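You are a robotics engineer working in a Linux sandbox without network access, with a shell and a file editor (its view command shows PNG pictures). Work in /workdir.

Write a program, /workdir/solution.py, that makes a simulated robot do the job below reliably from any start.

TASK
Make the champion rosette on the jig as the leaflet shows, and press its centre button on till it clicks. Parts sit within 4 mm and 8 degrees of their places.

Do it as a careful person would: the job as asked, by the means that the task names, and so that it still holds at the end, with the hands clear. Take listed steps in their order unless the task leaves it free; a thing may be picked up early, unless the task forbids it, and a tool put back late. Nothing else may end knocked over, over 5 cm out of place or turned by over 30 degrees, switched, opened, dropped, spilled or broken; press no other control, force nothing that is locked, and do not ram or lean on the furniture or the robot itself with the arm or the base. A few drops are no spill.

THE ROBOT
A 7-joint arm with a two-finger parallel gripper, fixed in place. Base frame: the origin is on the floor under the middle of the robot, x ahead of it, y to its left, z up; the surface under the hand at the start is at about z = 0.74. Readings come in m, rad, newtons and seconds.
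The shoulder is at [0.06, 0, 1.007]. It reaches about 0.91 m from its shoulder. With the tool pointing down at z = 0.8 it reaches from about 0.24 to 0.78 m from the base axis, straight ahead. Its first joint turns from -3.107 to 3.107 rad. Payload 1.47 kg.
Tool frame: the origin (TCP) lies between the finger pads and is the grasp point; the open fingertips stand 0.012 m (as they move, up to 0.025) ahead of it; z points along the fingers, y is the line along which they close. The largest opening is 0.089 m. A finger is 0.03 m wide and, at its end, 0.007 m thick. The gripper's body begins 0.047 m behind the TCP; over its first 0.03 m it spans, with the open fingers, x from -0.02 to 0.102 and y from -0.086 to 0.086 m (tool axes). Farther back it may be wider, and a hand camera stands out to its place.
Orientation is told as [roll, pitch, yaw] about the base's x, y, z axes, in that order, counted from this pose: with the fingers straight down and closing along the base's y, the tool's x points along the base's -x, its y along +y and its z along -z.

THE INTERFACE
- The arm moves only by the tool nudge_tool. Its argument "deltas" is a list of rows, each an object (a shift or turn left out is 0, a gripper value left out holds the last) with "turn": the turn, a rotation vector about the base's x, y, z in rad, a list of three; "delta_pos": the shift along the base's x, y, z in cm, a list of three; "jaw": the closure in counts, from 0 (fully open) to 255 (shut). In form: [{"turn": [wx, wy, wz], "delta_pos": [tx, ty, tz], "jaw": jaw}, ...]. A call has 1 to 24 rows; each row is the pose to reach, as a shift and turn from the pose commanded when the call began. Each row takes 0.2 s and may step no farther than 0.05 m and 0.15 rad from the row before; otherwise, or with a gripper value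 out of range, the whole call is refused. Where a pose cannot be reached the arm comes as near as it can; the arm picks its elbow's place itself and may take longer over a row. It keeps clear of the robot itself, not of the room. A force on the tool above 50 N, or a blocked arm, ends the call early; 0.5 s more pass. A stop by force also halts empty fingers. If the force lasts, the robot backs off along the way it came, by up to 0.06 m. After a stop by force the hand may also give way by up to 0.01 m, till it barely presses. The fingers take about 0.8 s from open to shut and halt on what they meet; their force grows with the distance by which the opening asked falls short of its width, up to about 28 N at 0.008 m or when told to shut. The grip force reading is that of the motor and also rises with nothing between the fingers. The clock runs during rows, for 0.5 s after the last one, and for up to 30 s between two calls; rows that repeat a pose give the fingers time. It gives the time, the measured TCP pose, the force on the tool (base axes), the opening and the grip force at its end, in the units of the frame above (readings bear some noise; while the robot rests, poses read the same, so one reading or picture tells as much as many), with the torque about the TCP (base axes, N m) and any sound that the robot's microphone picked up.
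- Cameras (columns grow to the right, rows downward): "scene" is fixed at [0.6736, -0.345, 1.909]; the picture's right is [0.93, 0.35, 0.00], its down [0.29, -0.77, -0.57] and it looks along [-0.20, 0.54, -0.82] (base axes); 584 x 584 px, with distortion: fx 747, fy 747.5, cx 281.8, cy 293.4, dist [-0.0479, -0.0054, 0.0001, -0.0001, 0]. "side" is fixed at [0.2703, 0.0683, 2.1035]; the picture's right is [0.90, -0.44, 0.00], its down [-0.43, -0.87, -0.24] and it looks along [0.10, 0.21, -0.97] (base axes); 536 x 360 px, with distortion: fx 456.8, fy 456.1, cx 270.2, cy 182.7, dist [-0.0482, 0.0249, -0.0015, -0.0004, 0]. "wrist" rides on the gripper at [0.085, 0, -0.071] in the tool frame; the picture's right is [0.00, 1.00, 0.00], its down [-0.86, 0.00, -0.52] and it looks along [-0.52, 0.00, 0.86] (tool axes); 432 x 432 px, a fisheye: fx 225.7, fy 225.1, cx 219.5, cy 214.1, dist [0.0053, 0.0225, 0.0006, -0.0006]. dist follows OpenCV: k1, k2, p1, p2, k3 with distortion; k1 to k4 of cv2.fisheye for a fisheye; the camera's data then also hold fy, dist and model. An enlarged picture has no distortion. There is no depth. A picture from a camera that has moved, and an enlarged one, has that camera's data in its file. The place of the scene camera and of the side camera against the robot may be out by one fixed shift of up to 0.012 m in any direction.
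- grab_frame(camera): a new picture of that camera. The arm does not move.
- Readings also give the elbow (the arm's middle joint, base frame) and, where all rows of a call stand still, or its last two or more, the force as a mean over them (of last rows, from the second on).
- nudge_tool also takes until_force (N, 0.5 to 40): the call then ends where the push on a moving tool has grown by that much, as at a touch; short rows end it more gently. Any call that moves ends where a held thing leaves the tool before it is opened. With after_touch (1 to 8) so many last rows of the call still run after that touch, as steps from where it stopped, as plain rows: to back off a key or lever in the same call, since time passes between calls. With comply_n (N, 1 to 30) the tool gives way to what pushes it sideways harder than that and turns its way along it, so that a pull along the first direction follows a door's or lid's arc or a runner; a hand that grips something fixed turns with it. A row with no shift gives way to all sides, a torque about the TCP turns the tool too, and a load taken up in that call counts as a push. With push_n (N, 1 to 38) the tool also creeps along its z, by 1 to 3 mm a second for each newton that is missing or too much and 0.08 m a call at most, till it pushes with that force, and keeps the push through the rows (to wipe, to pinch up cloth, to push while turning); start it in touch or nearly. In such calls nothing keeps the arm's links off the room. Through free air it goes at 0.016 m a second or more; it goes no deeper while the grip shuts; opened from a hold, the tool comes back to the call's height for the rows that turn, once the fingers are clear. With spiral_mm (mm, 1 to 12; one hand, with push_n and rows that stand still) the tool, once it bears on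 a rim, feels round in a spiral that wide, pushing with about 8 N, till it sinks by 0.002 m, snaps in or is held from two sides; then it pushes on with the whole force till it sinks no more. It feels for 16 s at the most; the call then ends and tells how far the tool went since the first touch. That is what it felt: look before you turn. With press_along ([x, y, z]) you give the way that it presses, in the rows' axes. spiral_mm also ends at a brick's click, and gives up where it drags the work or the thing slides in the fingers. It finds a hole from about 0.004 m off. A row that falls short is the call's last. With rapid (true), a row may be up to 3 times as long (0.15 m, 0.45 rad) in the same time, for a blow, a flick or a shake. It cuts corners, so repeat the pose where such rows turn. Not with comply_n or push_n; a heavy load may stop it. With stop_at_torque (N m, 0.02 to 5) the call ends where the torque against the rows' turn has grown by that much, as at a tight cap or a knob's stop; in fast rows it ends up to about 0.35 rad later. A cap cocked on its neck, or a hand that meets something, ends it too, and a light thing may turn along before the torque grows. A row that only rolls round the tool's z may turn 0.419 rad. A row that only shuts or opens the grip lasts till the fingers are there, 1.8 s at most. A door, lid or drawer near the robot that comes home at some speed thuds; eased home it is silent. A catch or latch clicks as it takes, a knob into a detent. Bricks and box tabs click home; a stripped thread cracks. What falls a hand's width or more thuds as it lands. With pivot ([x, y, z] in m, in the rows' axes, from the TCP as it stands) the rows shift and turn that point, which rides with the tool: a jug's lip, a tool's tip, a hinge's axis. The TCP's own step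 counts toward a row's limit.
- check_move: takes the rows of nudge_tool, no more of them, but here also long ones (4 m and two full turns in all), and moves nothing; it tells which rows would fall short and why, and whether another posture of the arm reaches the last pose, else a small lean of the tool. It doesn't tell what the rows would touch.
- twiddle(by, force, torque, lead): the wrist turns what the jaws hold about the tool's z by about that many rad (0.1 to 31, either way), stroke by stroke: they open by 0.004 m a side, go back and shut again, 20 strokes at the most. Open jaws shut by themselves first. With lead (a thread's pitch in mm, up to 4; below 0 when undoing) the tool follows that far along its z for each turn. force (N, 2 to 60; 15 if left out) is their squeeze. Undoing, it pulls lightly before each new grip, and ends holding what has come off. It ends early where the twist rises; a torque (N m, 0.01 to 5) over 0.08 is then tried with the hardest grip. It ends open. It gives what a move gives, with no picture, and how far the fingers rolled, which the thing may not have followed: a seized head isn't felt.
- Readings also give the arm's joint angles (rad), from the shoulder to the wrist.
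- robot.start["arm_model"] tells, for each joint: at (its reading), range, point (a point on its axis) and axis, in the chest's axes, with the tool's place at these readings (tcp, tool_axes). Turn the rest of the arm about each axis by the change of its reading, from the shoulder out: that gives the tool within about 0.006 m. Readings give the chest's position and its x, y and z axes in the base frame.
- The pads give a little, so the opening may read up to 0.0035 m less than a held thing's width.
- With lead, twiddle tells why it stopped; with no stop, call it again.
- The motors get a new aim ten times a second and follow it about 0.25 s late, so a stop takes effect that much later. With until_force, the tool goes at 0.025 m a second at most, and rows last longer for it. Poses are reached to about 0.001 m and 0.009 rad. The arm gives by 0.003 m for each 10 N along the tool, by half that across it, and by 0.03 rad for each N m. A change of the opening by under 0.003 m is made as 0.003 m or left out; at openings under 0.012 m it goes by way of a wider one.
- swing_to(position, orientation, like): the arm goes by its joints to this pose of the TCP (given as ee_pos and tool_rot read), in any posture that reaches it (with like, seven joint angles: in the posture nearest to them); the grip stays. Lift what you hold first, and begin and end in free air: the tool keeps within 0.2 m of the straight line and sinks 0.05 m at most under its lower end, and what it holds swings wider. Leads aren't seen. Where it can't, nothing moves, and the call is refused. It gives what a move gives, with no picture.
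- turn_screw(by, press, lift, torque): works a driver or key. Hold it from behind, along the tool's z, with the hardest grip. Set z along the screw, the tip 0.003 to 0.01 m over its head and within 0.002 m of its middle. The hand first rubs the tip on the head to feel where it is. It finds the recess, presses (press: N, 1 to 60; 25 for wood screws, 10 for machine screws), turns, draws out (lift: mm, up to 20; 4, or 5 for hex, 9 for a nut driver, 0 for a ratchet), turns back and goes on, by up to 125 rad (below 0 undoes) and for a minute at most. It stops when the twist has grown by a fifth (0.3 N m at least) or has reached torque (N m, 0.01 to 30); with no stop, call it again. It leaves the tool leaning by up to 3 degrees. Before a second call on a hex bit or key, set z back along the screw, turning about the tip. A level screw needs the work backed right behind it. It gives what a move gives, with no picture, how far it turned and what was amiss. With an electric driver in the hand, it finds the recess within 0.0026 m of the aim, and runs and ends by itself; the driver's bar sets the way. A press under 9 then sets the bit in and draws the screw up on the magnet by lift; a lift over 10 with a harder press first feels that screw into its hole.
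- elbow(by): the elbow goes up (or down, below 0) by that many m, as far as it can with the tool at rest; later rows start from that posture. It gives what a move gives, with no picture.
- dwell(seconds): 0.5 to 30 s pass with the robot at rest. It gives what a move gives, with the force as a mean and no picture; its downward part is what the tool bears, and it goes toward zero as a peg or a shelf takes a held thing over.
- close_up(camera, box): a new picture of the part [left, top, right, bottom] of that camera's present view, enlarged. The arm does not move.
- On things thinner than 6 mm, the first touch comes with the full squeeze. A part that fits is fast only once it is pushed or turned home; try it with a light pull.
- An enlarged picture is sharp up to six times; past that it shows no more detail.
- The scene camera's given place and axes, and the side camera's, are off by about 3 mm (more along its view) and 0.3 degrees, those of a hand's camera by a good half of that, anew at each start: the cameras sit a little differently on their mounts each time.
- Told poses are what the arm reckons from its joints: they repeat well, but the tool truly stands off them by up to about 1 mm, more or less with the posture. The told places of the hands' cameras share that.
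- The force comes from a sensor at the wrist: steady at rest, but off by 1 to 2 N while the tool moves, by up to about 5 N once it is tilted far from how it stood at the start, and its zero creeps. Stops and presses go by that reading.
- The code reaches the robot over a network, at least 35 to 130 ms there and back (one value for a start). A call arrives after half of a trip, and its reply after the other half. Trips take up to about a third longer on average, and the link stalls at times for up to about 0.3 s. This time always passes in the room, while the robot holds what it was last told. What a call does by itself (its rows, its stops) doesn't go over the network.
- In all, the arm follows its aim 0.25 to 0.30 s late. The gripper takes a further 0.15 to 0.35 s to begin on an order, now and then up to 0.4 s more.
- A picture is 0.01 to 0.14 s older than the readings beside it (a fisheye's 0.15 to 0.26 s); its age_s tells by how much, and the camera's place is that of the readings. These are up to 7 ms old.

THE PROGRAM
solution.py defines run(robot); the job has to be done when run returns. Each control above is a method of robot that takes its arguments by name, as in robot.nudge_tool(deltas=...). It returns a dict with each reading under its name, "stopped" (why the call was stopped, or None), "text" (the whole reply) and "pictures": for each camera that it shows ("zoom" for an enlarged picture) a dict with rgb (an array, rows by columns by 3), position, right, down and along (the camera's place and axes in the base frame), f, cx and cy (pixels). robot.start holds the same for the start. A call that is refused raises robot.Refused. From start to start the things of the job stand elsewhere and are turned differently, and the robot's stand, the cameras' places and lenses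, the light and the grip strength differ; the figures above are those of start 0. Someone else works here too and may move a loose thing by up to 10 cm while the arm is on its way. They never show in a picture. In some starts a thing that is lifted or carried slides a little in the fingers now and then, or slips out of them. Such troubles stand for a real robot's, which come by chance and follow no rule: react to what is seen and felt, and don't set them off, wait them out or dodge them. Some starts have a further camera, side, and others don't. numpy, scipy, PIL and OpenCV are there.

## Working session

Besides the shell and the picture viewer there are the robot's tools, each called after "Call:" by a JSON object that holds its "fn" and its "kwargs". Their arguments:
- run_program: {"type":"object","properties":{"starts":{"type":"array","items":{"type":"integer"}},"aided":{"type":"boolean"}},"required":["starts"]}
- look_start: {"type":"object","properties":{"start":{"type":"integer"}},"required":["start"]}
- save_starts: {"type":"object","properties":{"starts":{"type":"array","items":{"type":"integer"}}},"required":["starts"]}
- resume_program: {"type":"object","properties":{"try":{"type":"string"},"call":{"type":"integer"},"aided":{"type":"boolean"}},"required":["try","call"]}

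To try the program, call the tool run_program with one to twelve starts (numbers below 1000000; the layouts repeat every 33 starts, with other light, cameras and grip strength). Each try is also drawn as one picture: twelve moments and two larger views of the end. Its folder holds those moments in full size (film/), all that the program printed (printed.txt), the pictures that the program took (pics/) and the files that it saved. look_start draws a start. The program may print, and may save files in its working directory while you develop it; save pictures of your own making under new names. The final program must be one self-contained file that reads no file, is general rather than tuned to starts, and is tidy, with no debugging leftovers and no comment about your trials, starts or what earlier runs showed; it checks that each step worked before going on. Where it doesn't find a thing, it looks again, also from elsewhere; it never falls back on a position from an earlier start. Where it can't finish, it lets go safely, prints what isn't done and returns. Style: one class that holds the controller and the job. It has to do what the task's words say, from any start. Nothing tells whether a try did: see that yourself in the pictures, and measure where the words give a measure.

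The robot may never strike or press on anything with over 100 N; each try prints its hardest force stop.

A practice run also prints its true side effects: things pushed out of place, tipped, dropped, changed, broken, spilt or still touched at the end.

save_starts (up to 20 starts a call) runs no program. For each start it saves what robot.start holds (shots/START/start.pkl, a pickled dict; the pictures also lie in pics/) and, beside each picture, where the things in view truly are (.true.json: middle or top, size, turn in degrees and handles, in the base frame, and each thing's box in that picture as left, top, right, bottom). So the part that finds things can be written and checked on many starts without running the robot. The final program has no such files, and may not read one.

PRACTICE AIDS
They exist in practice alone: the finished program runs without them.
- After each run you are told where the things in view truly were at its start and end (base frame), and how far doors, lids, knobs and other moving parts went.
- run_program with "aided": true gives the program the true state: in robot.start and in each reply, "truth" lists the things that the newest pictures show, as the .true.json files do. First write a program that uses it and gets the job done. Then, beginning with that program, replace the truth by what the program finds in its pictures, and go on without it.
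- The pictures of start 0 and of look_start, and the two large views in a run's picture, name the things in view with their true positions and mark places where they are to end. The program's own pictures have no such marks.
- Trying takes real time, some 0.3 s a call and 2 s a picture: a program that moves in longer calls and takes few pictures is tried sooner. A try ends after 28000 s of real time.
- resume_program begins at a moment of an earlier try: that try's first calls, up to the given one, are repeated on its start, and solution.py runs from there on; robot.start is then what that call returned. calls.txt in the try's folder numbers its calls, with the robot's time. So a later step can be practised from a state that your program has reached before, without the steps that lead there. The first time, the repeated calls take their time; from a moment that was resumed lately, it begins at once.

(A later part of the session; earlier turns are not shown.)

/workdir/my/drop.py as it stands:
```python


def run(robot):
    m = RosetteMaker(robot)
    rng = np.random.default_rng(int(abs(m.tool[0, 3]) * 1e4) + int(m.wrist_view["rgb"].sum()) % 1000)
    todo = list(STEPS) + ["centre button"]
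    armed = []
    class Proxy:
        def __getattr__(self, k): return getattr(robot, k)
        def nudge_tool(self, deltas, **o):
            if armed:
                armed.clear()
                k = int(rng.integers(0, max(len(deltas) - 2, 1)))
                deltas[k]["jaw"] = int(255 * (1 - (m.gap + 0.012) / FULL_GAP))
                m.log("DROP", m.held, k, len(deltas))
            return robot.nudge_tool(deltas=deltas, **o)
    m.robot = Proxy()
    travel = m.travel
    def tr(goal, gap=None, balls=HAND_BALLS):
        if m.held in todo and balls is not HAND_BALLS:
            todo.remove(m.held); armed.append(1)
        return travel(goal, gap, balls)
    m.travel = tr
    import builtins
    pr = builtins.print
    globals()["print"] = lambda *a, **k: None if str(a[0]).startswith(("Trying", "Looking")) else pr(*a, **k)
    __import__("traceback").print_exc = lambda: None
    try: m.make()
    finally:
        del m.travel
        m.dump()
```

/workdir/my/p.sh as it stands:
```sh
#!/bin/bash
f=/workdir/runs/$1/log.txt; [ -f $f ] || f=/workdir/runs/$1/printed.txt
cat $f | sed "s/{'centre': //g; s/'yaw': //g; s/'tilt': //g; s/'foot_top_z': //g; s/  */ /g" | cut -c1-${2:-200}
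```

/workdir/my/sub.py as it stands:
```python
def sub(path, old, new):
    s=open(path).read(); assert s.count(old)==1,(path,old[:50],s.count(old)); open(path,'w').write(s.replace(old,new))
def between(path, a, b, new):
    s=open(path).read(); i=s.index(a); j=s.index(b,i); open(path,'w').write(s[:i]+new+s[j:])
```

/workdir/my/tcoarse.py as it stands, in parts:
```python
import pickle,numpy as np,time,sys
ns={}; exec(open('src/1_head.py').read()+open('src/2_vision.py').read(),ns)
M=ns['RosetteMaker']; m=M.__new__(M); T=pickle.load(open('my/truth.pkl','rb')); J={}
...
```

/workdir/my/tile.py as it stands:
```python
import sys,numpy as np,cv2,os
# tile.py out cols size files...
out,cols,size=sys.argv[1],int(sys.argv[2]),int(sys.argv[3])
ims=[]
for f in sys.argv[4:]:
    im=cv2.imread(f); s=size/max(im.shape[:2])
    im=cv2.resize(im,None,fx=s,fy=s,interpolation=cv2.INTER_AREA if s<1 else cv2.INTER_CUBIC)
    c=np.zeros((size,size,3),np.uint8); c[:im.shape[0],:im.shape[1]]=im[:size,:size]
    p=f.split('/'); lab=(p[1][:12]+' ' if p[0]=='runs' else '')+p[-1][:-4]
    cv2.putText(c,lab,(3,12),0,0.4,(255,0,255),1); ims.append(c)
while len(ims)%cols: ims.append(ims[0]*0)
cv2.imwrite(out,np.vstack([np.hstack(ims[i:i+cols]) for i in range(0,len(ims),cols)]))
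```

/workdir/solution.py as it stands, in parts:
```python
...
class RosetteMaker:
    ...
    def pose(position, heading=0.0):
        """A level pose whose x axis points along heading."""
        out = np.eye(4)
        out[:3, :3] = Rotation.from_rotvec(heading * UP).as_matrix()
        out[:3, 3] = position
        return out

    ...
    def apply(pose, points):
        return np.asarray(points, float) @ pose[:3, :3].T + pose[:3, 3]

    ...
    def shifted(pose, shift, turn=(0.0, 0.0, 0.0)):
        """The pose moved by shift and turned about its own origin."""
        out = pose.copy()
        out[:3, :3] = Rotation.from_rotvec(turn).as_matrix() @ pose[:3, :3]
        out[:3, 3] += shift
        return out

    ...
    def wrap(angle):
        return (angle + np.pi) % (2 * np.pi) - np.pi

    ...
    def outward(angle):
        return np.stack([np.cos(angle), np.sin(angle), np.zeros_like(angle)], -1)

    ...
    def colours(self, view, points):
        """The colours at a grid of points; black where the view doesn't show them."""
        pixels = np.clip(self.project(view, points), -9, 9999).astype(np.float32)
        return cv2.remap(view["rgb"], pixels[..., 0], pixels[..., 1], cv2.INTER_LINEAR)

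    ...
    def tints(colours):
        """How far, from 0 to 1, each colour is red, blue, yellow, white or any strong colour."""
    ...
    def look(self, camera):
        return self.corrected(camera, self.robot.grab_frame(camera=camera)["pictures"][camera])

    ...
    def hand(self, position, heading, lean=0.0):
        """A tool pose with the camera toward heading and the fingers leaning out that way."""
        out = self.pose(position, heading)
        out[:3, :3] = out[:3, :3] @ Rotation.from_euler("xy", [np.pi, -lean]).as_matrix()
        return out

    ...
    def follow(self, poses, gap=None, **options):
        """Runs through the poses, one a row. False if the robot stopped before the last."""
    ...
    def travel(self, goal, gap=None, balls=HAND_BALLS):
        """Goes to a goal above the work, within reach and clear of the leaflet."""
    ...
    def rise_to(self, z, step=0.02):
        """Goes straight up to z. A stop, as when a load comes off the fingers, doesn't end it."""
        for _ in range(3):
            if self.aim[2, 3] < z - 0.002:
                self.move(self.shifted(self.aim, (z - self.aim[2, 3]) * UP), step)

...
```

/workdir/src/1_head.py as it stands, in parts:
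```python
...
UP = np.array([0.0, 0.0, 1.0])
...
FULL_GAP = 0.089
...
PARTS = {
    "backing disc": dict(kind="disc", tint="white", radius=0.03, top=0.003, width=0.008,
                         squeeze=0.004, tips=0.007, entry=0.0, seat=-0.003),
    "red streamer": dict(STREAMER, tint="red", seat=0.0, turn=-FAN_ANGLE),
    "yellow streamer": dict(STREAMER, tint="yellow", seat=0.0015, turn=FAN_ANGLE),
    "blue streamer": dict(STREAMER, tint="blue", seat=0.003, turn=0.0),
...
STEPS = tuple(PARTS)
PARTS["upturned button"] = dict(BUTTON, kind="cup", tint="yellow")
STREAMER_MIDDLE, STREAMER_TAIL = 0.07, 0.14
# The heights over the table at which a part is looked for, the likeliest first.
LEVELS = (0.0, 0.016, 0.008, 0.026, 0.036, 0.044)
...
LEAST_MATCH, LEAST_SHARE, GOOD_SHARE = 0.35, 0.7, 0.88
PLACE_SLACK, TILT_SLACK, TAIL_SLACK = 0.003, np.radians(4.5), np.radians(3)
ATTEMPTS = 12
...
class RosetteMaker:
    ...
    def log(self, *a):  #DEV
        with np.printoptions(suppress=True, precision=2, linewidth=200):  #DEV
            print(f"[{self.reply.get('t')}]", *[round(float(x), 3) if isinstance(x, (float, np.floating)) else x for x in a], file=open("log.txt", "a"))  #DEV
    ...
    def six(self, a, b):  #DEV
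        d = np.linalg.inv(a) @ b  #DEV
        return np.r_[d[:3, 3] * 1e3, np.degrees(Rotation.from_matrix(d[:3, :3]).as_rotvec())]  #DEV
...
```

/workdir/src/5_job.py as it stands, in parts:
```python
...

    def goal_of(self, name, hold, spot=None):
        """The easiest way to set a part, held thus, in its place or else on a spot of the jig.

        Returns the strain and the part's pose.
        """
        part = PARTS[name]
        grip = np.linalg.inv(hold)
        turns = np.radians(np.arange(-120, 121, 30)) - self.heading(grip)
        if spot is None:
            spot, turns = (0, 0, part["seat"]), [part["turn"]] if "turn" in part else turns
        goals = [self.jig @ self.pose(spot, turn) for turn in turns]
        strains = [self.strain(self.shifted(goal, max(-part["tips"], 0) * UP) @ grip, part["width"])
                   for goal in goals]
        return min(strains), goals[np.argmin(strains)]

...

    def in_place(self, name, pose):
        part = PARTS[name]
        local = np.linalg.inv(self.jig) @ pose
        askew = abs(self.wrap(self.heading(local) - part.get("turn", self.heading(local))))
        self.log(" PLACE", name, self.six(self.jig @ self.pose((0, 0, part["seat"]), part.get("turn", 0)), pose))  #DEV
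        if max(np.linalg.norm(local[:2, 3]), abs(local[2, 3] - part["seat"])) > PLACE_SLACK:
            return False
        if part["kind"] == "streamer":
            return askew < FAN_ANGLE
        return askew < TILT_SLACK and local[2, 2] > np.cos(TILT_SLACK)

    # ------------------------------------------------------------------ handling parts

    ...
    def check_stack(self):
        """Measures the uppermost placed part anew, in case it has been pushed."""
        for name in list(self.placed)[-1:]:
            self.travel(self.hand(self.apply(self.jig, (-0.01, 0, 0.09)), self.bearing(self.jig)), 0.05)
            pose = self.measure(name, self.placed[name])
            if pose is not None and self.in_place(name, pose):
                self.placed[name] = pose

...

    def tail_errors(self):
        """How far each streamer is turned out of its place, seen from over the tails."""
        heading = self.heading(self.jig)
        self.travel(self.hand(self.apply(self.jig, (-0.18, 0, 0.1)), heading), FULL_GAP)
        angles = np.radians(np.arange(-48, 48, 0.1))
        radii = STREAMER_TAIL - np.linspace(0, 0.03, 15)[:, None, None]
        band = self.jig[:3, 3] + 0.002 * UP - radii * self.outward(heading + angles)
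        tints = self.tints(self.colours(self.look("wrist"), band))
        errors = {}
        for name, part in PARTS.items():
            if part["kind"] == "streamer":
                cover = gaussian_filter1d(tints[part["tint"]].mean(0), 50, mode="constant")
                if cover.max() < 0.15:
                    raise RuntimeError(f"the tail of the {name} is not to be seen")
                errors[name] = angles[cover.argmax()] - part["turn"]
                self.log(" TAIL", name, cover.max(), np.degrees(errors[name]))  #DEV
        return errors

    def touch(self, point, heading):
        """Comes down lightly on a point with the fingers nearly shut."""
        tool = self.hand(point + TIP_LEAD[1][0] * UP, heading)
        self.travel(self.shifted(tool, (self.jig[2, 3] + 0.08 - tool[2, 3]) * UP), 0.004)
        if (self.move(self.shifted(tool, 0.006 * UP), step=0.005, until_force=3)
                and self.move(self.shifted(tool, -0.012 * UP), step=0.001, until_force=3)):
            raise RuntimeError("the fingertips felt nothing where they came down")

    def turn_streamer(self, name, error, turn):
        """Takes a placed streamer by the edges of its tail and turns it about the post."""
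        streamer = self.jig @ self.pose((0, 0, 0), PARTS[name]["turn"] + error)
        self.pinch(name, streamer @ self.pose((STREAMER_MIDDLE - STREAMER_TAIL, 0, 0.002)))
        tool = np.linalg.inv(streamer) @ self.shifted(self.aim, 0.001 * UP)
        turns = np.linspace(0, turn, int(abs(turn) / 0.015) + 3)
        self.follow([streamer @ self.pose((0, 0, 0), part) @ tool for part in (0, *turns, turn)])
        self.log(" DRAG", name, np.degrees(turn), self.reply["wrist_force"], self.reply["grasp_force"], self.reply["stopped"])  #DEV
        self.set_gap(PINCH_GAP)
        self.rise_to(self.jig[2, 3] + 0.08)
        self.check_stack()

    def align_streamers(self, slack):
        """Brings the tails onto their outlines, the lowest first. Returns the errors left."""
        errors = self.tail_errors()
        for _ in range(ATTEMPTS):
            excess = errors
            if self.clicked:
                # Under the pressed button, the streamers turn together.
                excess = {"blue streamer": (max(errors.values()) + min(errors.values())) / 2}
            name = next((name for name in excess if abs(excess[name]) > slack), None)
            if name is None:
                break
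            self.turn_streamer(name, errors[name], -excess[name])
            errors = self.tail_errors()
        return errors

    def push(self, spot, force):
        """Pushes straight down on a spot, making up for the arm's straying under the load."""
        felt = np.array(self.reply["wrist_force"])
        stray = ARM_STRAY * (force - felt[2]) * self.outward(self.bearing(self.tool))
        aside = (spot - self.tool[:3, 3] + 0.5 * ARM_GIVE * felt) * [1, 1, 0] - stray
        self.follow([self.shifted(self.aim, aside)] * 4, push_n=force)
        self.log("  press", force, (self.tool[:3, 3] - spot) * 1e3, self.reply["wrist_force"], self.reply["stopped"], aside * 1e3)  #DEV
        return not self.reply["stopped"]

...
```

```bash
cd /workdir && cat > my/tails.sh <<'EOF'
#!/bin/bash
/workdir/my/p.sh $1 150 | grep -E "TAIL|DRAG|DROP|UPSET|STARTED" | awk '/TAIL/{printf "%s ", $NF; if ($3=="blue") print ""; next} {print}' | sed 's/ streamer//; s/None//' | tr '\n' ';'; echo
EOF
chmod +x my/tails.sh; my/tails.sh $(ls runs | tail -1)
```

```text
-1.2 -0.8 -6.3 ;[556.6] DRAG blue 6.3 [-1.3, 0.8, 4.4] 28.0 ;-1.2 -0.6 1.0 ;[563.8] UPSET red 5;[578.6] DRAG red 5.0 [-1.0, 0.8, 3.9] 20.8 ;4.6 2.3 3.8 ;[602.4] DRAG red -4.6 [-0.1, -0.8, 1.9] 0.4 stopped in row 10: the held thing left the tool; the commanded pose is now the measured one;2.5 1.6 3.0 ;[624.2] DRAG red -2.5 [-0.5, -0.4, 3.6] 23.1 ;0.4 1.2 2.7 ;[646.1] DRAG yellow -1.2 [3.0, -2.0, 6.5] 28.1 ;0.6 1.4 2.9 ;[668.4] DRAG yellow -1.4 [0.6, -0.8, 4.5] 27.9 ;0.4 -1.3 0.5 ;[690.6] DRAG yellow 1.3 [-0.9, 0.9, 4.8] 27.6 ;0.5 -1.8 0.3 ;[713.8] DRAG yellow 1.8 [-0.6, -0.3, 4.9] 27.5 ;0.9 -0.8 1.4 ;[736.9] DRAG blue -1.4 [0.9, -0.7, 4.5] 28.0 ;0.9 2.4 11.4 ;[757.6] DRAG yellow -2.4 [-0.4, -2.1, 4.6] 0.0 ;2.0 2.9 11.7 ;[780.8] DRAG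 red -2.0 [-0.3, -0.7, 4.3] 18.9 ;-0.3 3.0 11.8 ;[803.7] DRAG yellow -3.0 [0.5, -2.3, 3.2] 0.0 ;-2.4 -0.3 8.6 ;[825.9] DRAG red 2.4 [0.0, 0.1, 3.3] 18.3 ;-0.2 -0.1 8.8 ;[849.5] DRAG blue -8.8 [0.4, -0.8, 6.2] 0.9 ;-9.1 -8.5 1.0 ;[857.3] UPSET blue 7;[871.9] DRAG blue 7.0 [-2.8, 0.6, 7.5] 2.9 ;-5.9 -3.5 6.0 ;[894.6] DRAG red 5.9 [0.6, -0.1, 1.9] 0.8 stopped in row 7: the held thing left the tool; the commanded pose is now the measured one;-5.7 -3.5 6.1 ;[917.6] DRAG red 5.7 [-1.0, 0.2, 4.3] 16.5 ;-0.3 -3.1 6.4 ;[940.2] DRAG yellow 3.1 [0.1, -0.9, 1.9] 0.0 ;4.1 2.2 11.6 ;[961.9] DRAG red -4.1 [0.2, -0.1, 3.7] 19.0 ;0.2 2.0 11.5 ;[982.8] DRAG yellow -2.0 [0.5, -1.9, 3.0] 0.1 ;-3.2 0.2 9.7 ;[1005.0] DRAG red 3.2 [-0.4, 1.3, 3.0] 0.0 ;1.3 0.7 10.2 ;[1026.0] DRAG red -1.3 [0.2, -0.3, 3.5] 17.6 ;-0.4 0.3 9.8 ;[1052.0] DRAG blue -9.8 [1.8, -3.4, 6.8] 4.6 ;-5.3 -9.6 0.6 ;[1075.2] DRAG red 5.3 [-0.1, 1.2, 3.7] 18.9 ;-0.7 -8.2 2.0 ;[1098.0] DRAG yellow 8.2 [-1.9, -0.1, 4.9] 1.1 ;9.1 1.5 11.6 ;[1122.6] DRAG red -9.1 [0.4, -1.5, 5.7] 18.3 ;0.5 1.0 11.2 ;[1147.5] DRAG blue -11.2 [1.8, -1.5, 4.8] 5.0 ;-9.7 -9.4 1.0 ;[1155.2] UPSET yellow 6;[1169.2] DRAG yellow 6.0 [-2.9, -1.3, 6.7] 1.9 ;-3.1 -2.6 7.9 ;[1191.5] DRAG red 3.1 [-0.3, 1.6, 2.6] 1.1 stopped in row 7: the held thing left the tool; the commanded pose is now the measured one;-4.0 -2.5 8.0 ;[1213.5] DRAG red 4.0 [0.1, 0.2, 3.9] 17.4 ;0.0 -2.3 8.2 ;[1235.5] DRAG yellow 2.3 [-2.8, -0.9, 5.1] 1.5 ;3.5 1.3 11.8 ;[1257.7] DRAG red -3.5 [1.3, -0.7, 3.2] 19.7 ;0.2 1.2 11.7 ;[1278.0] DRAG yellow -1.2 [0.6, -1.9, 4.5] 0.0 ;2.3 2.3 12.7 ;[1301.7] DRAG red -2.3 [0.8, 0.0, 3.2] 20.0 ;-0.4 2.6 13.1 ;[1322.7] DRAG yellow -2.6 [0.8, -1.9, 3.3] 0.1 ;-1.6 -0.4 10.0 ;[1343.9] DRAG red 1.6 [-0.5, 0.6, 4.1] 19.4 ;-0.7 -0.1 10.3 ;[1369.2] DRAG blue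 -10.3 [0.8, -0.7, 0.7] 4.7 ;-1.0 -5.4 -0.6 ;[1390.3] DRAG yellow 5.4 [0.8, -0.2, 0.2] 0.0 ;0.6 -3.1 1.1 ;[1411.2] DRAG yellow 3.1 [0.0, -0.6, 3.8] 27.5 ;0.8 -0.3 1.8 ;[1433.0] DRAG blue -1.8 [2.4, -2.4, 4.4] 3.5 ;1.3 0.4 1.2 ;[1440.7] UPSET blue -10;[1454.5] DRAG blue -10.0 [1.3, -1.8, 3.1] 5.2 stopped in row 1: the held thing left the tool; the commanded pose is now the measured one;-2.6 -4.0 0.1 ;[1476.7] DRAG red 2.6 [-0.1, 0.8, 4.9] 21.3 ;-1.3 -4.4 -0.4 ;[1499.8] DRAG red 1.3 [-0.1, 0.1, 3.2] 18.2 ;-0.7 -3.9 0.1 ;[1523.2] DRAG yellow 3.9 [0.6, -0.8, 0.5] 28.1 ;1.3 -0.6 2.4 ;[1544.0] DRAG red -1.3 [1.1, -1.1, 4.4] 3.7 ;-0.3 -0.7 2.3 ;[1566.6] DRAG blue -2.3 [0.6, -0.7, -0.1] 7.6 stopped in row 2: the held thing left the tool; the commanded pose is now the measured one;-1.5 -2.1 2.1 ;[1588.3] DRAG red 1.5 [0.1, -0.5, 3.8] 26.9 ;-0.5 -1.8 2.3 ;[1610.7] DRAG yellow 1.8 [0.3, -0.6, 2.9] 5.1 ;0.6 -1.0 2.9 ;[1633.2] DRAG blue -2.9 [1.4, -3.5, 5.0] 5.3 ;0.6 -0.8 2.0 ;[1654.4] DRAG blue -2.0 [1.1, -2.4, 4.6] 0.2 ;5.1 12.9 3.8 ;[1677.0] DRAG red -5.1 [-0.5, -0.4, 4.4] 4.1 ;-0.1 12.4 3.9 ;[1702.7] DRAG yellow -12.4 [1.5, -0.9, 3.9] 27.6 ;-1.5 -0.6 -1.4 ;[1724.2] DRAG red 1.5 [-0.2, 0.3, 2.2] 3.6 ;1.2 -0.4 -1.3 ;[1757.0] STARTED blue frill 0;[1794.4] STARTED red frill 1;[1831.1] STARTED yellow frill 1;[1836.9] UPSET red -4;[1852.5] DRAG red -4.0 [-0.6, -1.5, 1.5] 3.4 stopped in row 9: the held thing left the tool; the commanded pose is now the measured one;-2.4 -3.9 -4.8 ;[1874.0] DRAG red 2.4 [-0.8, -0.3, 3.5] 18.7 ;-0.6 -2.1 -2.9 ;[1897.4] DRAG yellow 2.1 [-1.3, -1.1, 4.6] 28.4 ;0.2 -0.9 -1.6 ;[1919.1] DRAG blue 1.6 [0.3, -0.1, 0.3] 7.6 stopped in row 1: the held thing left the tool; the commanded pose is now the measured one;-2.5 -3.3 -2.5 ;[1940.7] DRAG red 2.5 [-0.6, 0.0,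 3.7] 22.5 ;-0.2 -1.0 -0.2 ;[1948.8] UPSET blue 4;[1963.2] DRAG blue 4.0 [-2.4, -0.2, 5.0] 4.3 ;0.8 0.3 2.0 ;[1986.1] DRAG blue -2.0 [0.9, -3.0, 4.8] 4.6 ;1.7 1.9 -1.5 ;[2008.4] DRAG red -1.7 [-0.7, -1.4, 3.8] 18.0 ;-0.2 0.2 -3.1 ;[2032.7] DRAG blue 3.1 [-2.1, 0.4, 4.1] 4.4 ;-1.0 -1.1 -2.2 ;[2056.2] DRAG blue 2.2 [-1.7, 1.1, 4.2] 4.4 ;0.2 0.1 -1.2 ;[2092.1] STARTED centre button 0;[2118.9] UPSET clicked True;[2133.5] DRAG blue 4.0 [-0.2, -0.8, -0.5] 5.3 ;2.5 4.6 3.9 ;[2155.1] DRAG blue -3.55 [0.9, -3.9, 5.9] 6.0 ;1.1 3.1 1.4 ;[2178.8] DRAG blue -2.1 [0.1, -2.9, 4.1] 4.5 ;3.9 9.1 0.7 ;[2201.9] DRAG blue -4.9 [0.1, -2.0, 4.6] 6.4 ;-1.1 4.9 -2.8 ;
```

```bash
cd /workdir; python3 - <<'EOF'
import sys; sys.path.insert(0,'my')
from sub import *
H='src/1_head.py'; Jb='src/5_job.py'
sub(H,'STREAMER_MIDDLE, STREAMER_TAIL = 0.07, 0.14\n','STREAMER_MIDDLE, STREAMER_TAIL, STREAMER_END = 0.07, 0.125, 0.16\n')
between(Jb,'    def tail_errors(','    def touch(','''    def tail_errors(self):
        """How far each streamer is turned out of its place, seen from over the tails."""
        heading = self.heading(self.jig)
        self.travel(self.hand(self.apply(self.jig, (-0.18, 0, 0.1)), heading), FULL_GAP)
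        view = self.look("wrist")
        angles = np.radians(np.arange(-48, 48, 0.1))

        def cover(tint, inner, outer):
            radii = np.linspace(inner, outer, 15)[:, None, None]
            band = self.jig[:3, 3] + 0.002 * UP - radii * self.outward(heading + angles)
            return gaussian_filter1d(self.tints(self.colours(view, band))[tint].mean(0), 50,
                                     mode="constant")

        errors = {}
        for name, part in PARTS.items():
            if part["kind"] == "streamer":
                tail = cover(part["tint"], STREAMER_TAIL - 0.015, STREAMER_TAIL + 0.015)
                beyond = cover(part["tint"], STREAMER_END + 0.002, STREAMER_END + 0.01)
                self.log(" TAIL", name, tail.max(), beyond[tail.argmax()], np.degrees(angles[tail.argmax()] - part["turn"]))  #DEV
                if tail.max() < max(0.15, 2 * beyond[tail.argmax()]):
                    raise RuntimeError(f"the {name} is not seen to hang from the post")
                errors[name] = angles[tail.argmax()] - part["turn"]
        return errors

''')
between(Jb,'    def turn_streamer(','    def push(','''    def align_streamers(self, slack):
        """Turns the fan of streamers onto its outlines by the top tail. Returns the errors left."""
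        errors = self.tail_errors()
        for _ in range(ATTEMPTS):
            excess = (max(errors.values()) + min(errors.values())) / 2
            if abs(excess) < slack:
                break
            streamer = self.jig @ self.pose((0, 0, 0), errors["blue streamer"])
            self.touch(self.apply(streamer, (-STREAMER_TAIL, 0, 0.002)), self.heading(streamer))
            tool = np.linalg.inv(streamer) @ self.shifted(self.aim, -0.0015 * UP)
            turns = np.linspace(0, -0.9 * excess, int(abs(excess) / 0.015) + 3)
            self.follow([streamer @ self.pose((0, 0, 0), turn) @ tool for turn in (0, *turns)])
            self.log(" DRAG", np.degrees(excess), self.reply["wrist_force"])  #DEV
            self.rise_to(self.jig[2, 3] + 0.08)
            self.check_stack()
            errors = self.tail_errors()
        return errors

''')
sub(Jb,'''    def goal_of(self''','''    def due_turn(self, name):
        """A part's turn on the jig. A streamer keeps its angle to the one that lies under it."""
        under = STEPS[STEPS.index(name) - 1]
        if "turn" not in PARTS[under]:
            return PARTS[name]["turn"]
        lying = self.heading(np.linalg.inv(self.jig) @ self.placed[under])
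        return lying + PARTS[name]["turn"] - PARTS[under]["turn"]

    def goal_of(self''')
sub(Jb,'[part["turn"]] if "turn" in part else turns','[self.due_turn(name)] if "turn" in part else turns')
between(Jb,'    def in_place(','    # ------------------------------------------------------------------ handling','''    def seated(self, name, pose):
        x, y, z = self.apply(np.linalg.inv(self.jig), pose[:3, 3])
        self.log(" PLACE", name, self.six(self.jig @ self.pose((0, 0, PARTS[name]["seat"]), PARTS[name].get("turn", 0)), pose))  #DEV
        return max(np.hypot(x, y), abs(z - PARTS[name]["seat"])) < PLACE_SLACK

    def in_place(self, name, pose):
        part = PARTS[name]
        local = np.linalg.inv(self.jig) @ pose
        askew = abs(self.wrap(self.heading(local) - self.due_turn(name))) if "turn" in part else 0.0
        level = part["kind"] == "streamer" or local[2, 2] > np.cos(ANGLE_SLACK)
        return self.seated(name, pose) and level and askew < ANGLE_SLACK

''')
sub(H,'TILT_SLACK','ANGLE_SLACK')
sub(Jb,'if pose is not None and self.in_place(name, pose):','if pose is not None and self.seated(name, pose):')
EOF
./build.sh dev; cat my/drop.py >> solution.py
```

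```text
1357 solution.py
```

Call:
{"fn": "run_program", "kwargs": {"starts": [1,2,4,7,9,19,22,116], "aided": true}}

```text
start 1: the program ran to its end; ended at 262 s after 183 calls; force stops 0; side effects: none; picture: runs/025_start1/film.png
truly, at the start (base frame, m): backing disc middle [0.382, 0.599, 0.755], turned 18.0 degrees; red streamer middle [0.282, 0.464, 0.753], turned -56.0 degrees; yellow streamer middle [0.252, 0.509, 0.753], turned -56.0 degrees; blue streamer middle [0.313, 0.418, 0.753], turned -56.0 degrees; blue frill middle [0.685, 0.253, 0.749], turned -56.0 degrees; red frill middle [0.554, 0.148, 0.748], turned -122.0 degrees; yellow frill middle [0.771, 0.051, 0.746], turned -48.0 degrees; centre button middle [0.864, 0.267, 0.747], turned -157.0 degrees; streamer rest middle [0.278, 0.461, 0.746], turned -56.0 degrees; rosette leaflet middle [0.686, 0.605, 0.873], turned -36.0 degrees
truly, at the end (base frame, m): backing disc middle [0.537, 0.396, 0.768], turned 2.0 degrees; red streamer middle [0.475, 0.364, 0.757], turned -63.0 degrees; yellow streamer middle [0.405, 0.427, 0.748], turned -47.0 degrees; blue streamer middle [0.323, 0.419, 0.753], turned -62.0 degrees; blue frill middle [0.685, 0.253, 0.749], turned -56.0 degrees; red frill middle [0.554, 0.148, 0.748], turned -122.0 degrees; yellow frill middle [0.771, 0.051, 0.746], turned -48.0 degrees; centre button middle [0.864, 0.267, 0.747], turned -157.0 degrees; streamer rest middle [0.292, 0.465, 0.746], turned -62.0 degrees; rosette leaflet middle [0.686, 0.605, 0.873], turned -36.0 degrees
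Not done: the yellow streamer was not found lying right side up and within reach; the yellow streamer is not on; the blue streamer is not on; the blue frill is not on; the red frill is not on; the yellow frill is not on; the centre button is not on; the centre button is not pressed home.

start 2: the program ran to its end; ended at 330 s after 209 calls; force stops 0; side effects: none; picture: runs/025_start2/film.png
truly, at the start (base frame, m): backing disc middle [0.039, 0.615, 0.755], turned -170.0 degrees; red streamer middle [0.26, 0.612, 0.753], turned -48.0 degrees; yellow streamer middle [0.223, 0.653, 0.753], turned -48.0 degrees; blue streamer middle [0.296, 0.571, 0.753], turned -48.0 degrees; blue frill middle [0.73, 0.327, 0.749], turned -73.0 degrees; red frill middle [0.515, 0.266, 0.748], turned -50.0 degrees; yellow frill middle [0.583, 0.103, 0.746], turned 28.0 degrees; centre button middle [0.675, 0.158, 0.747], turned 98.0 degrees
truly, at the end (base frame, m): backing disc middle [0.467, 0.467, 0.768], turned 146.0 degrees; red streamer middle [0.405, 0.437, 0.757], turned -65.0 degrees; yellow streamer middle [0.368, 0.53, 0.748], turned -45.0 degrees; blue streamer middle [0.325, 0.557, 0.753], turned -57.0 degrees; blue frill middle [0.73, 0.327, 0.749], turned -73.0 degrees; red frill middle [0.515, 0.266, 0.748], turned -50.0 degrees; yellow frill middle [0.583, 0.103, 0.746], turned 28.0 degrees; centre button middle [0.675, 0.158, 0.747], turned 98.0 degrees; streamer rest middle [0.29, 0.6, 0.746], turned -57.0 degrees; rosette leaflet middle [0.571, 0.676, 0.873], turned -35.0 degrees
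Not done: the yellow streamer was not found lying right side up and within reach; the yellow streamer is not on; the blue streamer is not on; the blue frill is not on; the red frill is not on; the yellow frill is not on; the centre button is not on; the centre button is not pressed home.

start 4: the program ran to its end; ended at 673 s after 480 calls; force stops 0; side effects: none; picture: runs/025_start4/film.png
truly, at the start (base frame, m): backing disc middle [0.081, 0.382, 0.755], turned 49.0 degrees; red streamer middle [0.136, 0.552, 0.753], turned -22.0 degrees; yellow streamer middle [0.085, 0.572, 0.753], turned -22.0 degrees; blue streamer middle [0.187, 0.532, 0.753], turned -22.0 degrees; blue frill middle [0.499, 0.302, 0.749], turned -51.0 degrees; red frill middle [0.348, 0.17, 0.748], turned -174.0 degrees; yellow frill middle [0.532, 0.097, 0.746], turned -83.0 degrees; centre button middle [0.626, 0.261, 0.747], turned -51.0 degrees; streamer rest middle [0.134, 0.547, 0.746], turned -22.0 degrees
truly, at the end (base frame, m): red streamer middle [0.298, 0.401, 0.757], turned -64.0 degrees; yellow streamer middle [0.333, 0.368, 0.758], turned -24.0 degrees; blue streamer middle [0.313, 0.381, 0.759], turned -43.0 degrees; blue frill middle [0.361, 0.43, 0.769], turned -43.0 degrees; red frill middle [0.361, 0.43, 0.771], turned -163.0 degrees; yellow frill middle [0.361, 0.43, 0.773], turned -51.0 degrees; centre button middle [0.36, 0.431, 0.779], turned -47.0 degrees; rosette leaflet middle [0.582, 0.581, 0.873], turned -32.0 degrees; streamer rest middle [0.178, 0.589, 0.746], turned -27.0 degrees
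The rosette is finished.

start 7: the program ran to its end; ended at 466 s after 313 calls; force stops 0; side effects: none; picture: runs/025_start7/film.png
truly, at the start (base frame, m): backing disc middle [0.07, 0.737, 0.755], turned -66.0 degrees; red streamer middle [0.19, 0.606, 0.753], turned -56.0 degrees; yellow streamer middle [0.159, 0.652, 0.753], turned -56.0 degrees; blue streamer middle [0.22, 0.56, 0.753], turned -56.0 degrees; blue frill middle [0.626, 0.422, 0.749], turned -153.0 degrees; red frill middle [0.723, 0.246, 0.748], turned 43.0 degrees; yellow frill middle [0.526, 0.315, 0.746], turned 66.0 degrees; centre button middle [0.446, 0.2, 0.747], turned 38.0 degrees; streamer rest middle [0.185, 0.603, 0.746], turned -56.0 degrees
truly, at the end (base frame, m): backing disc middle [0.431, 0.502, 0.768], turned -116.0 degrees; red streamer middle [0.368, 0.471, 0.757], turned -64.0 degrees; yellow streamer middle [0.306, 0.594, 0.753], turned -43.0 degrees; blue streamer middle [0.275, 0.593, 0.753], turned -48.0 degrees; blue frill middle [0.626, 0.422, 0.749], turned -153.0 degrees; red frill middle [0.723, 0.246, 0.748], turned 43.0 degrees; yellow frill middle [0.526, 0.315, 0.746], turned 66.0 degrees; centre button middle [0.446, 0.2, 0.747], turned 38.0 degrees; streamer rest middle [0.229, 0.634, 0.746], turned -49.0 degrees
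Not done: the yellow streamer could not be brought to its place; the yellow streamer is not on; the blue streamer is not on; the blue frill is not on; the red frill is not on; the yellow frill is not on; the centre button is not on; the centre button is not pressed home.

start 9: the program ran to its end; ended at 609 s after 463 calls; force stops 0; side effects: none; picture: runs/025_start9/film.png
truly, at the start (base frame, m): backing disc middle [0.343, 0.622, 0.755], turned 11.0 degrees; red streamer middle [0.176, 0.576, 0.753], turned -47.0 degrees; yellow streamer middle [0.139, 0.617, 0.753], turned -47.0 degrees; blue streamer middle [0.214, 0.536, 0.753], turned -47.0 degrees; blue frill middle [0.659, 0.334, 0.749], turned -45.0 degrees; red frill middle [0.471, 0.175, 0.748], turned -148.0 degrees; yellow frill middle [0.61, 0.082, 0.746], turned 74.0 degrees; centre button middle [0.756, 0.26, 0.747], turned -32.0 degrees
truly, at the end (base frame, m): red streamer middle [0.404, 0.438, 0.757], turned -66.0 degrees; yellow streamer middle [0.438, 0.404, 0.758], turned -25.0 degrees; blue streamer middle [0.42, 0.417, 0.759], turned -43.0 degrees; blue frill middle [0.467, 0.467, 0.769], turned -30.0 degrees; red frill middle [0.467, 0.467, 0.771], turned -126.0 degrees; yellow frill middle [0.466, 0.467, 0.773], turned 112.0 degrees; centre button middle [0.607, 0.418, 0.761], turned 8.0 degrees; streamer rest middle [0.172, 0.572, 0.746], turned -47.0 degrees
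Not done: the upturned button was not found lying right side up and within reach; the centre button is not on; the centre button is not pressed home.

start 19: the program ran to its end; ended at 511 s after 348 calls; force stops 0; side effects: none; picture: runs/025_start19/film.png
truly, at the start (base frame, m): backing disc middle [0.87, 0.148, 0.755], turned 127.0 degrees; red streamer middle [0.59, 0.19, 0.753], turned -90.0 degrees; yellow streamer middle [0.59, 0.245, 0.753], turned -90.0 degrees; blue streamer middle [0.59, 0.135, 0.753], turned -90.0 degrees; blue frill middle [0.688, -0.282, 0.749], turned -146.0 degrees; red frill middle [0.739, -0.477, 0.748], turned 41.0 degrees; yellow frill middle [0.53, -0.251, 0.746], turned 50.0 degrees; centre button middle [0.492, -0.138, 0.747], turned -57.0 degrees; streamer rest middle [0.584, 0.19, 0.746], turned -90.0 degrees
truly, at the end (base frame, m): backing disc middle [0.709, -0.05, 0.768], turned 132.0 degrees; red streamer middle [0.645, -0.026, 0.757], turned -110.0 degrees; yellow streamer middle [0.718, 0.09, 0.741], turned -89.0 degrees; blue streamer middle [0.682, 0.137, 0.753], turned -83.0 degrees; blue frill middle [0.688, -0.282, 0.749], turned -146.0 degrees; red frill middle [0.739, -0.477, 0.748], turned 41.0 degrees; yellow frill middle [0.53, -0.251, 0.746], turned 50.0 degrees; centre button middle [0.492, -0.138, 0.747], turned -57.0 degrees; streamer rest middle [0.674, 0.188, 0.746], turned -86.0 degrees
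Not done: the yellow streamer could not be brought to its place; the yellow streamer is not on; the blue streamer is not on; the blue frill is not on; the red frill is not on; the yellow frill is not on; the centre button is not on; the centre button is not pressed home.

start 22: the program ran to its end; ended at 540 s after 323 calls; force stops 0; side effects: none; picture: runs/025_start22/film.png
truly, at the start (base frame, m): backing disc middle [0.212, 0.675, 0.755], turned -22.0 degrees; red streamer middle [0.125, 0.534, 0.753], turned -58.0 degrees; yellow streamer middle [0.096, 0.58, 0.753], turned -58.0 degrees; blue streamer middle [0.155, 0.487, 0.753], turned -58.0 degrees; blue frill middle [0.573, 0.338, 0.749], turned -41.0 degrees; red frill middle [0.492, 0.223, 0.748], turned -50.0 degrees; yellow frill middle [0.379, 0.152, 0.746], turned -157.0 degrees; centre button middle [0.647, 0.243, 0.747], turned 4.0 degrees; rosette leaflet middle [0.577, 0.636, 0.873], turned -40.0 degrees; streamer rest middle [0.12, 0.531, 0.746], turned -58.0 degrees
truly, at the end (base frame, m): backing disc middle [0.396, 0.466, 0.768], turned -58.0 degrees; red streamer middle [0.335, 0.434, 0.758], turned -62.0 degrees; yellow streamer middle [0.376, 0.399, 0.758], turned -17.0 degrees; blue streamer middle [0.257, 0.401, 0.757], turned -64.0 degrees; blue frill middle [0.573, 0.338, 0.749], turned -41.0 degrees; red frill middle [0.492, 0.223, 0.748], turned -50.0 degrees; yellow frill middle [0.379, 0.152, 0.746], turned -157.0 degrees; centre button middle [0.647, 0.243, 0.747], turned 4.0 degrees; streamer rest middle [0.114, 0.53, 0.746], turned -58.0 degrees; rosette leaflet middle [0.577, 0.636, 0.873], turned -40.0 degrees
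Not done: the blue streamer was not found lying right side up and within reach; the blue streamer is not on; the blue frill is not on; the red frill is not on; the yellow frill is not on; the centre button is not on; the centre button is not pressed home.

start 116: the program ran to its end; ended at 627 s after 464 calls; force stops 0; side effects: none; picture: runs/025_start116/film.png
truly, at the start (base frame, m): backing disc middle [0.251, 0.641, 0.755], turned -23.0 degrees; red streamer middle [0.049, 0.539, 0.753], turned -74.0 degrees; yellow streamer middle [0.034, 0.592, 0.753], turned -74.0 degrees; blue streamer middle [0.064, 0.486, 0.753], turned -74.0 degrees; blue frill middle [0.459, 0.367, 0.749], turned 130.0 degrees; red frill middle [0.342, 0.21, 0.748], turned -65.0 degrees; yellow frill middle [0.576, 0.213, 0.746], turned 3.0 degrees; centre button middle [0.517, 0.135, 0.747], turned -55.0 degrees; streamer rest middle [0.043, 0.538, 0.746], turned -74.0 degrees
truly, at the end (base frame, m): red streamer middle [0.263, 0.436, 0.757], turned -63.0 degrees; yellow streamer middle [0.298, 0.403, 0.758], turned -23.0 degrees; blue streamer middle [0.276, 0.418, 0.759], turned -45.0 degrees; blue frill middle [0.325, 0.467, 0.769], turned 175.0 degrees; red frill middle [0.325, 0.467, 0.771], turned 0.0 degrees; yellow frill middle [0.325, 0.466, 0.773], turned 57.0 degrees; centre button middle [0.324, 0.467, 0.779], turned -45.0 degrees; rosette leaflet middle [0.439, 0.731, 0.873], turned -56.0 degrees; streamer rest middle [0.039, 0.547, 0.746], turned -70.0 degrees
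The rosette is finished.
```

```bash
cd /workdir; cat > my/story.sh <<'EOF'
#!/bin/bash
# story.sh run part [lines]
/workdir/my/p.sh $1 200 | sed -n "/DROP $2/,/STARTED $2/p" | grep -E "DROP|take|flat|SETBACK|SLID|measure $2 \[" | sed "s/measure $2 //; s/SETBACK $2//; s/the $2//; s/, \[0\.[0-9]*, 0\.[0-9]*\]}//; s/ lean.*//; s/: the held.*//" | uniq -f1 | sed 's/^\[[0-9.]*\] //' | head -${3:-22} | tr '\n' ';'; echo
EOF
chmod +x my/story.sh; for s in 1 2 7 19; do echo == $s; my/story.sh 025_start$s "yellow streamer" 18; done; echo == 22;  my/story.sh 025_start22 "blue streamer" 30
f=""; for s in 1 2 7 19 22 9; do f="$f $(ls runs/025_start$s/pics/*_wrist.png | tail -1)"; done; python3 my/tile.py /tmp/a.png 3 432 $f
```

```text
== 1
DROP yellow streamer 4 11;  is not in the fingers;[0.392, 0.437, 0.749], -34.0, 33;SLID [ 20.75 -13.94 -0. ] [-1.6, 1.5, 3.3];[0.405, 0.427, 0.748], -47.0, 31;
== 2
DROP yellow streamer 4 13;  is not in the fingers;[0.342, 0.551, 0.75], -38.0, 18;SLID [ 19.56 -15.58 -0. ] [-1.4, 0.7, 4.0];[0.36, 0.536, 0.748], -46.0, 31;SLID [ 17.25 -18.09 -0. ] [-3.5, 3.0, 2.4];[0.368, 0.53, 0.748], -45.0, 29;
== 7
DROP yellow streamer 3 13;  is not in the fingers;[0.286, 0.594, 0.754], -40.0, 6;flat 5.226;take gap 23.5 1.0 [-1.6, 0.3, 6.5];  is not in the fingers;[0.289, 0.596, 0.754], -40.0, 6;flat 5.216;take gap 21.1 0.9 [-1.5, -0.9, 7.1];  is not in the fingers;[0.293, 0.596, 0.754], -42.0, 7;flat 5.046;take gap 22.1 1.2 [-1.2, 0.3, 6.9];  did not come up with the hand;[0.298, 0.593, 0.754], -42.0, 9;flat 5.32;take gap 23.3 0.7 [-1.6, -0.2, 6.2];  is not in the fingers;
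== 19
DROP yellow streamer 4 11;  is not in the fingers;[0.664, 0.093, 0.748], -81.0, 29;SLID [ 4.21 -24.64 -0. ] [-0.1, 1.7, 3.6];[0.667, 0.071, 0.747], -89.0, 26;SLID [ 0.68 -24.99 -0. ] [-0.5, 5.7, 3.7];[0.668, 0.069, 0.747], -90.0, 24;SLID [ -0. -25. -0.] [0.2, 15.2, 3.8];[0.668, 0.065, 0.741], -90.0, 0;SLID [49.87 24.2 0. ] [-1.8, -0.5, 4.5];[0.688, 0.073, 0.741], -91.0, 0;SLID [32.44 16.61 0. ] [-1.2, 0.3, 3.9];[0.709, 0.082, 0.741], -89.0, 0;SLID [11.2 6.87 0. ] [-0.3, 0.6, 1.9];[0.718, 0.09, 0.741], -89.0, 0;flat 10.902; the fingers met something above ;[0.718, 0.09, 0.741], -89.0, 0;
== 22
```

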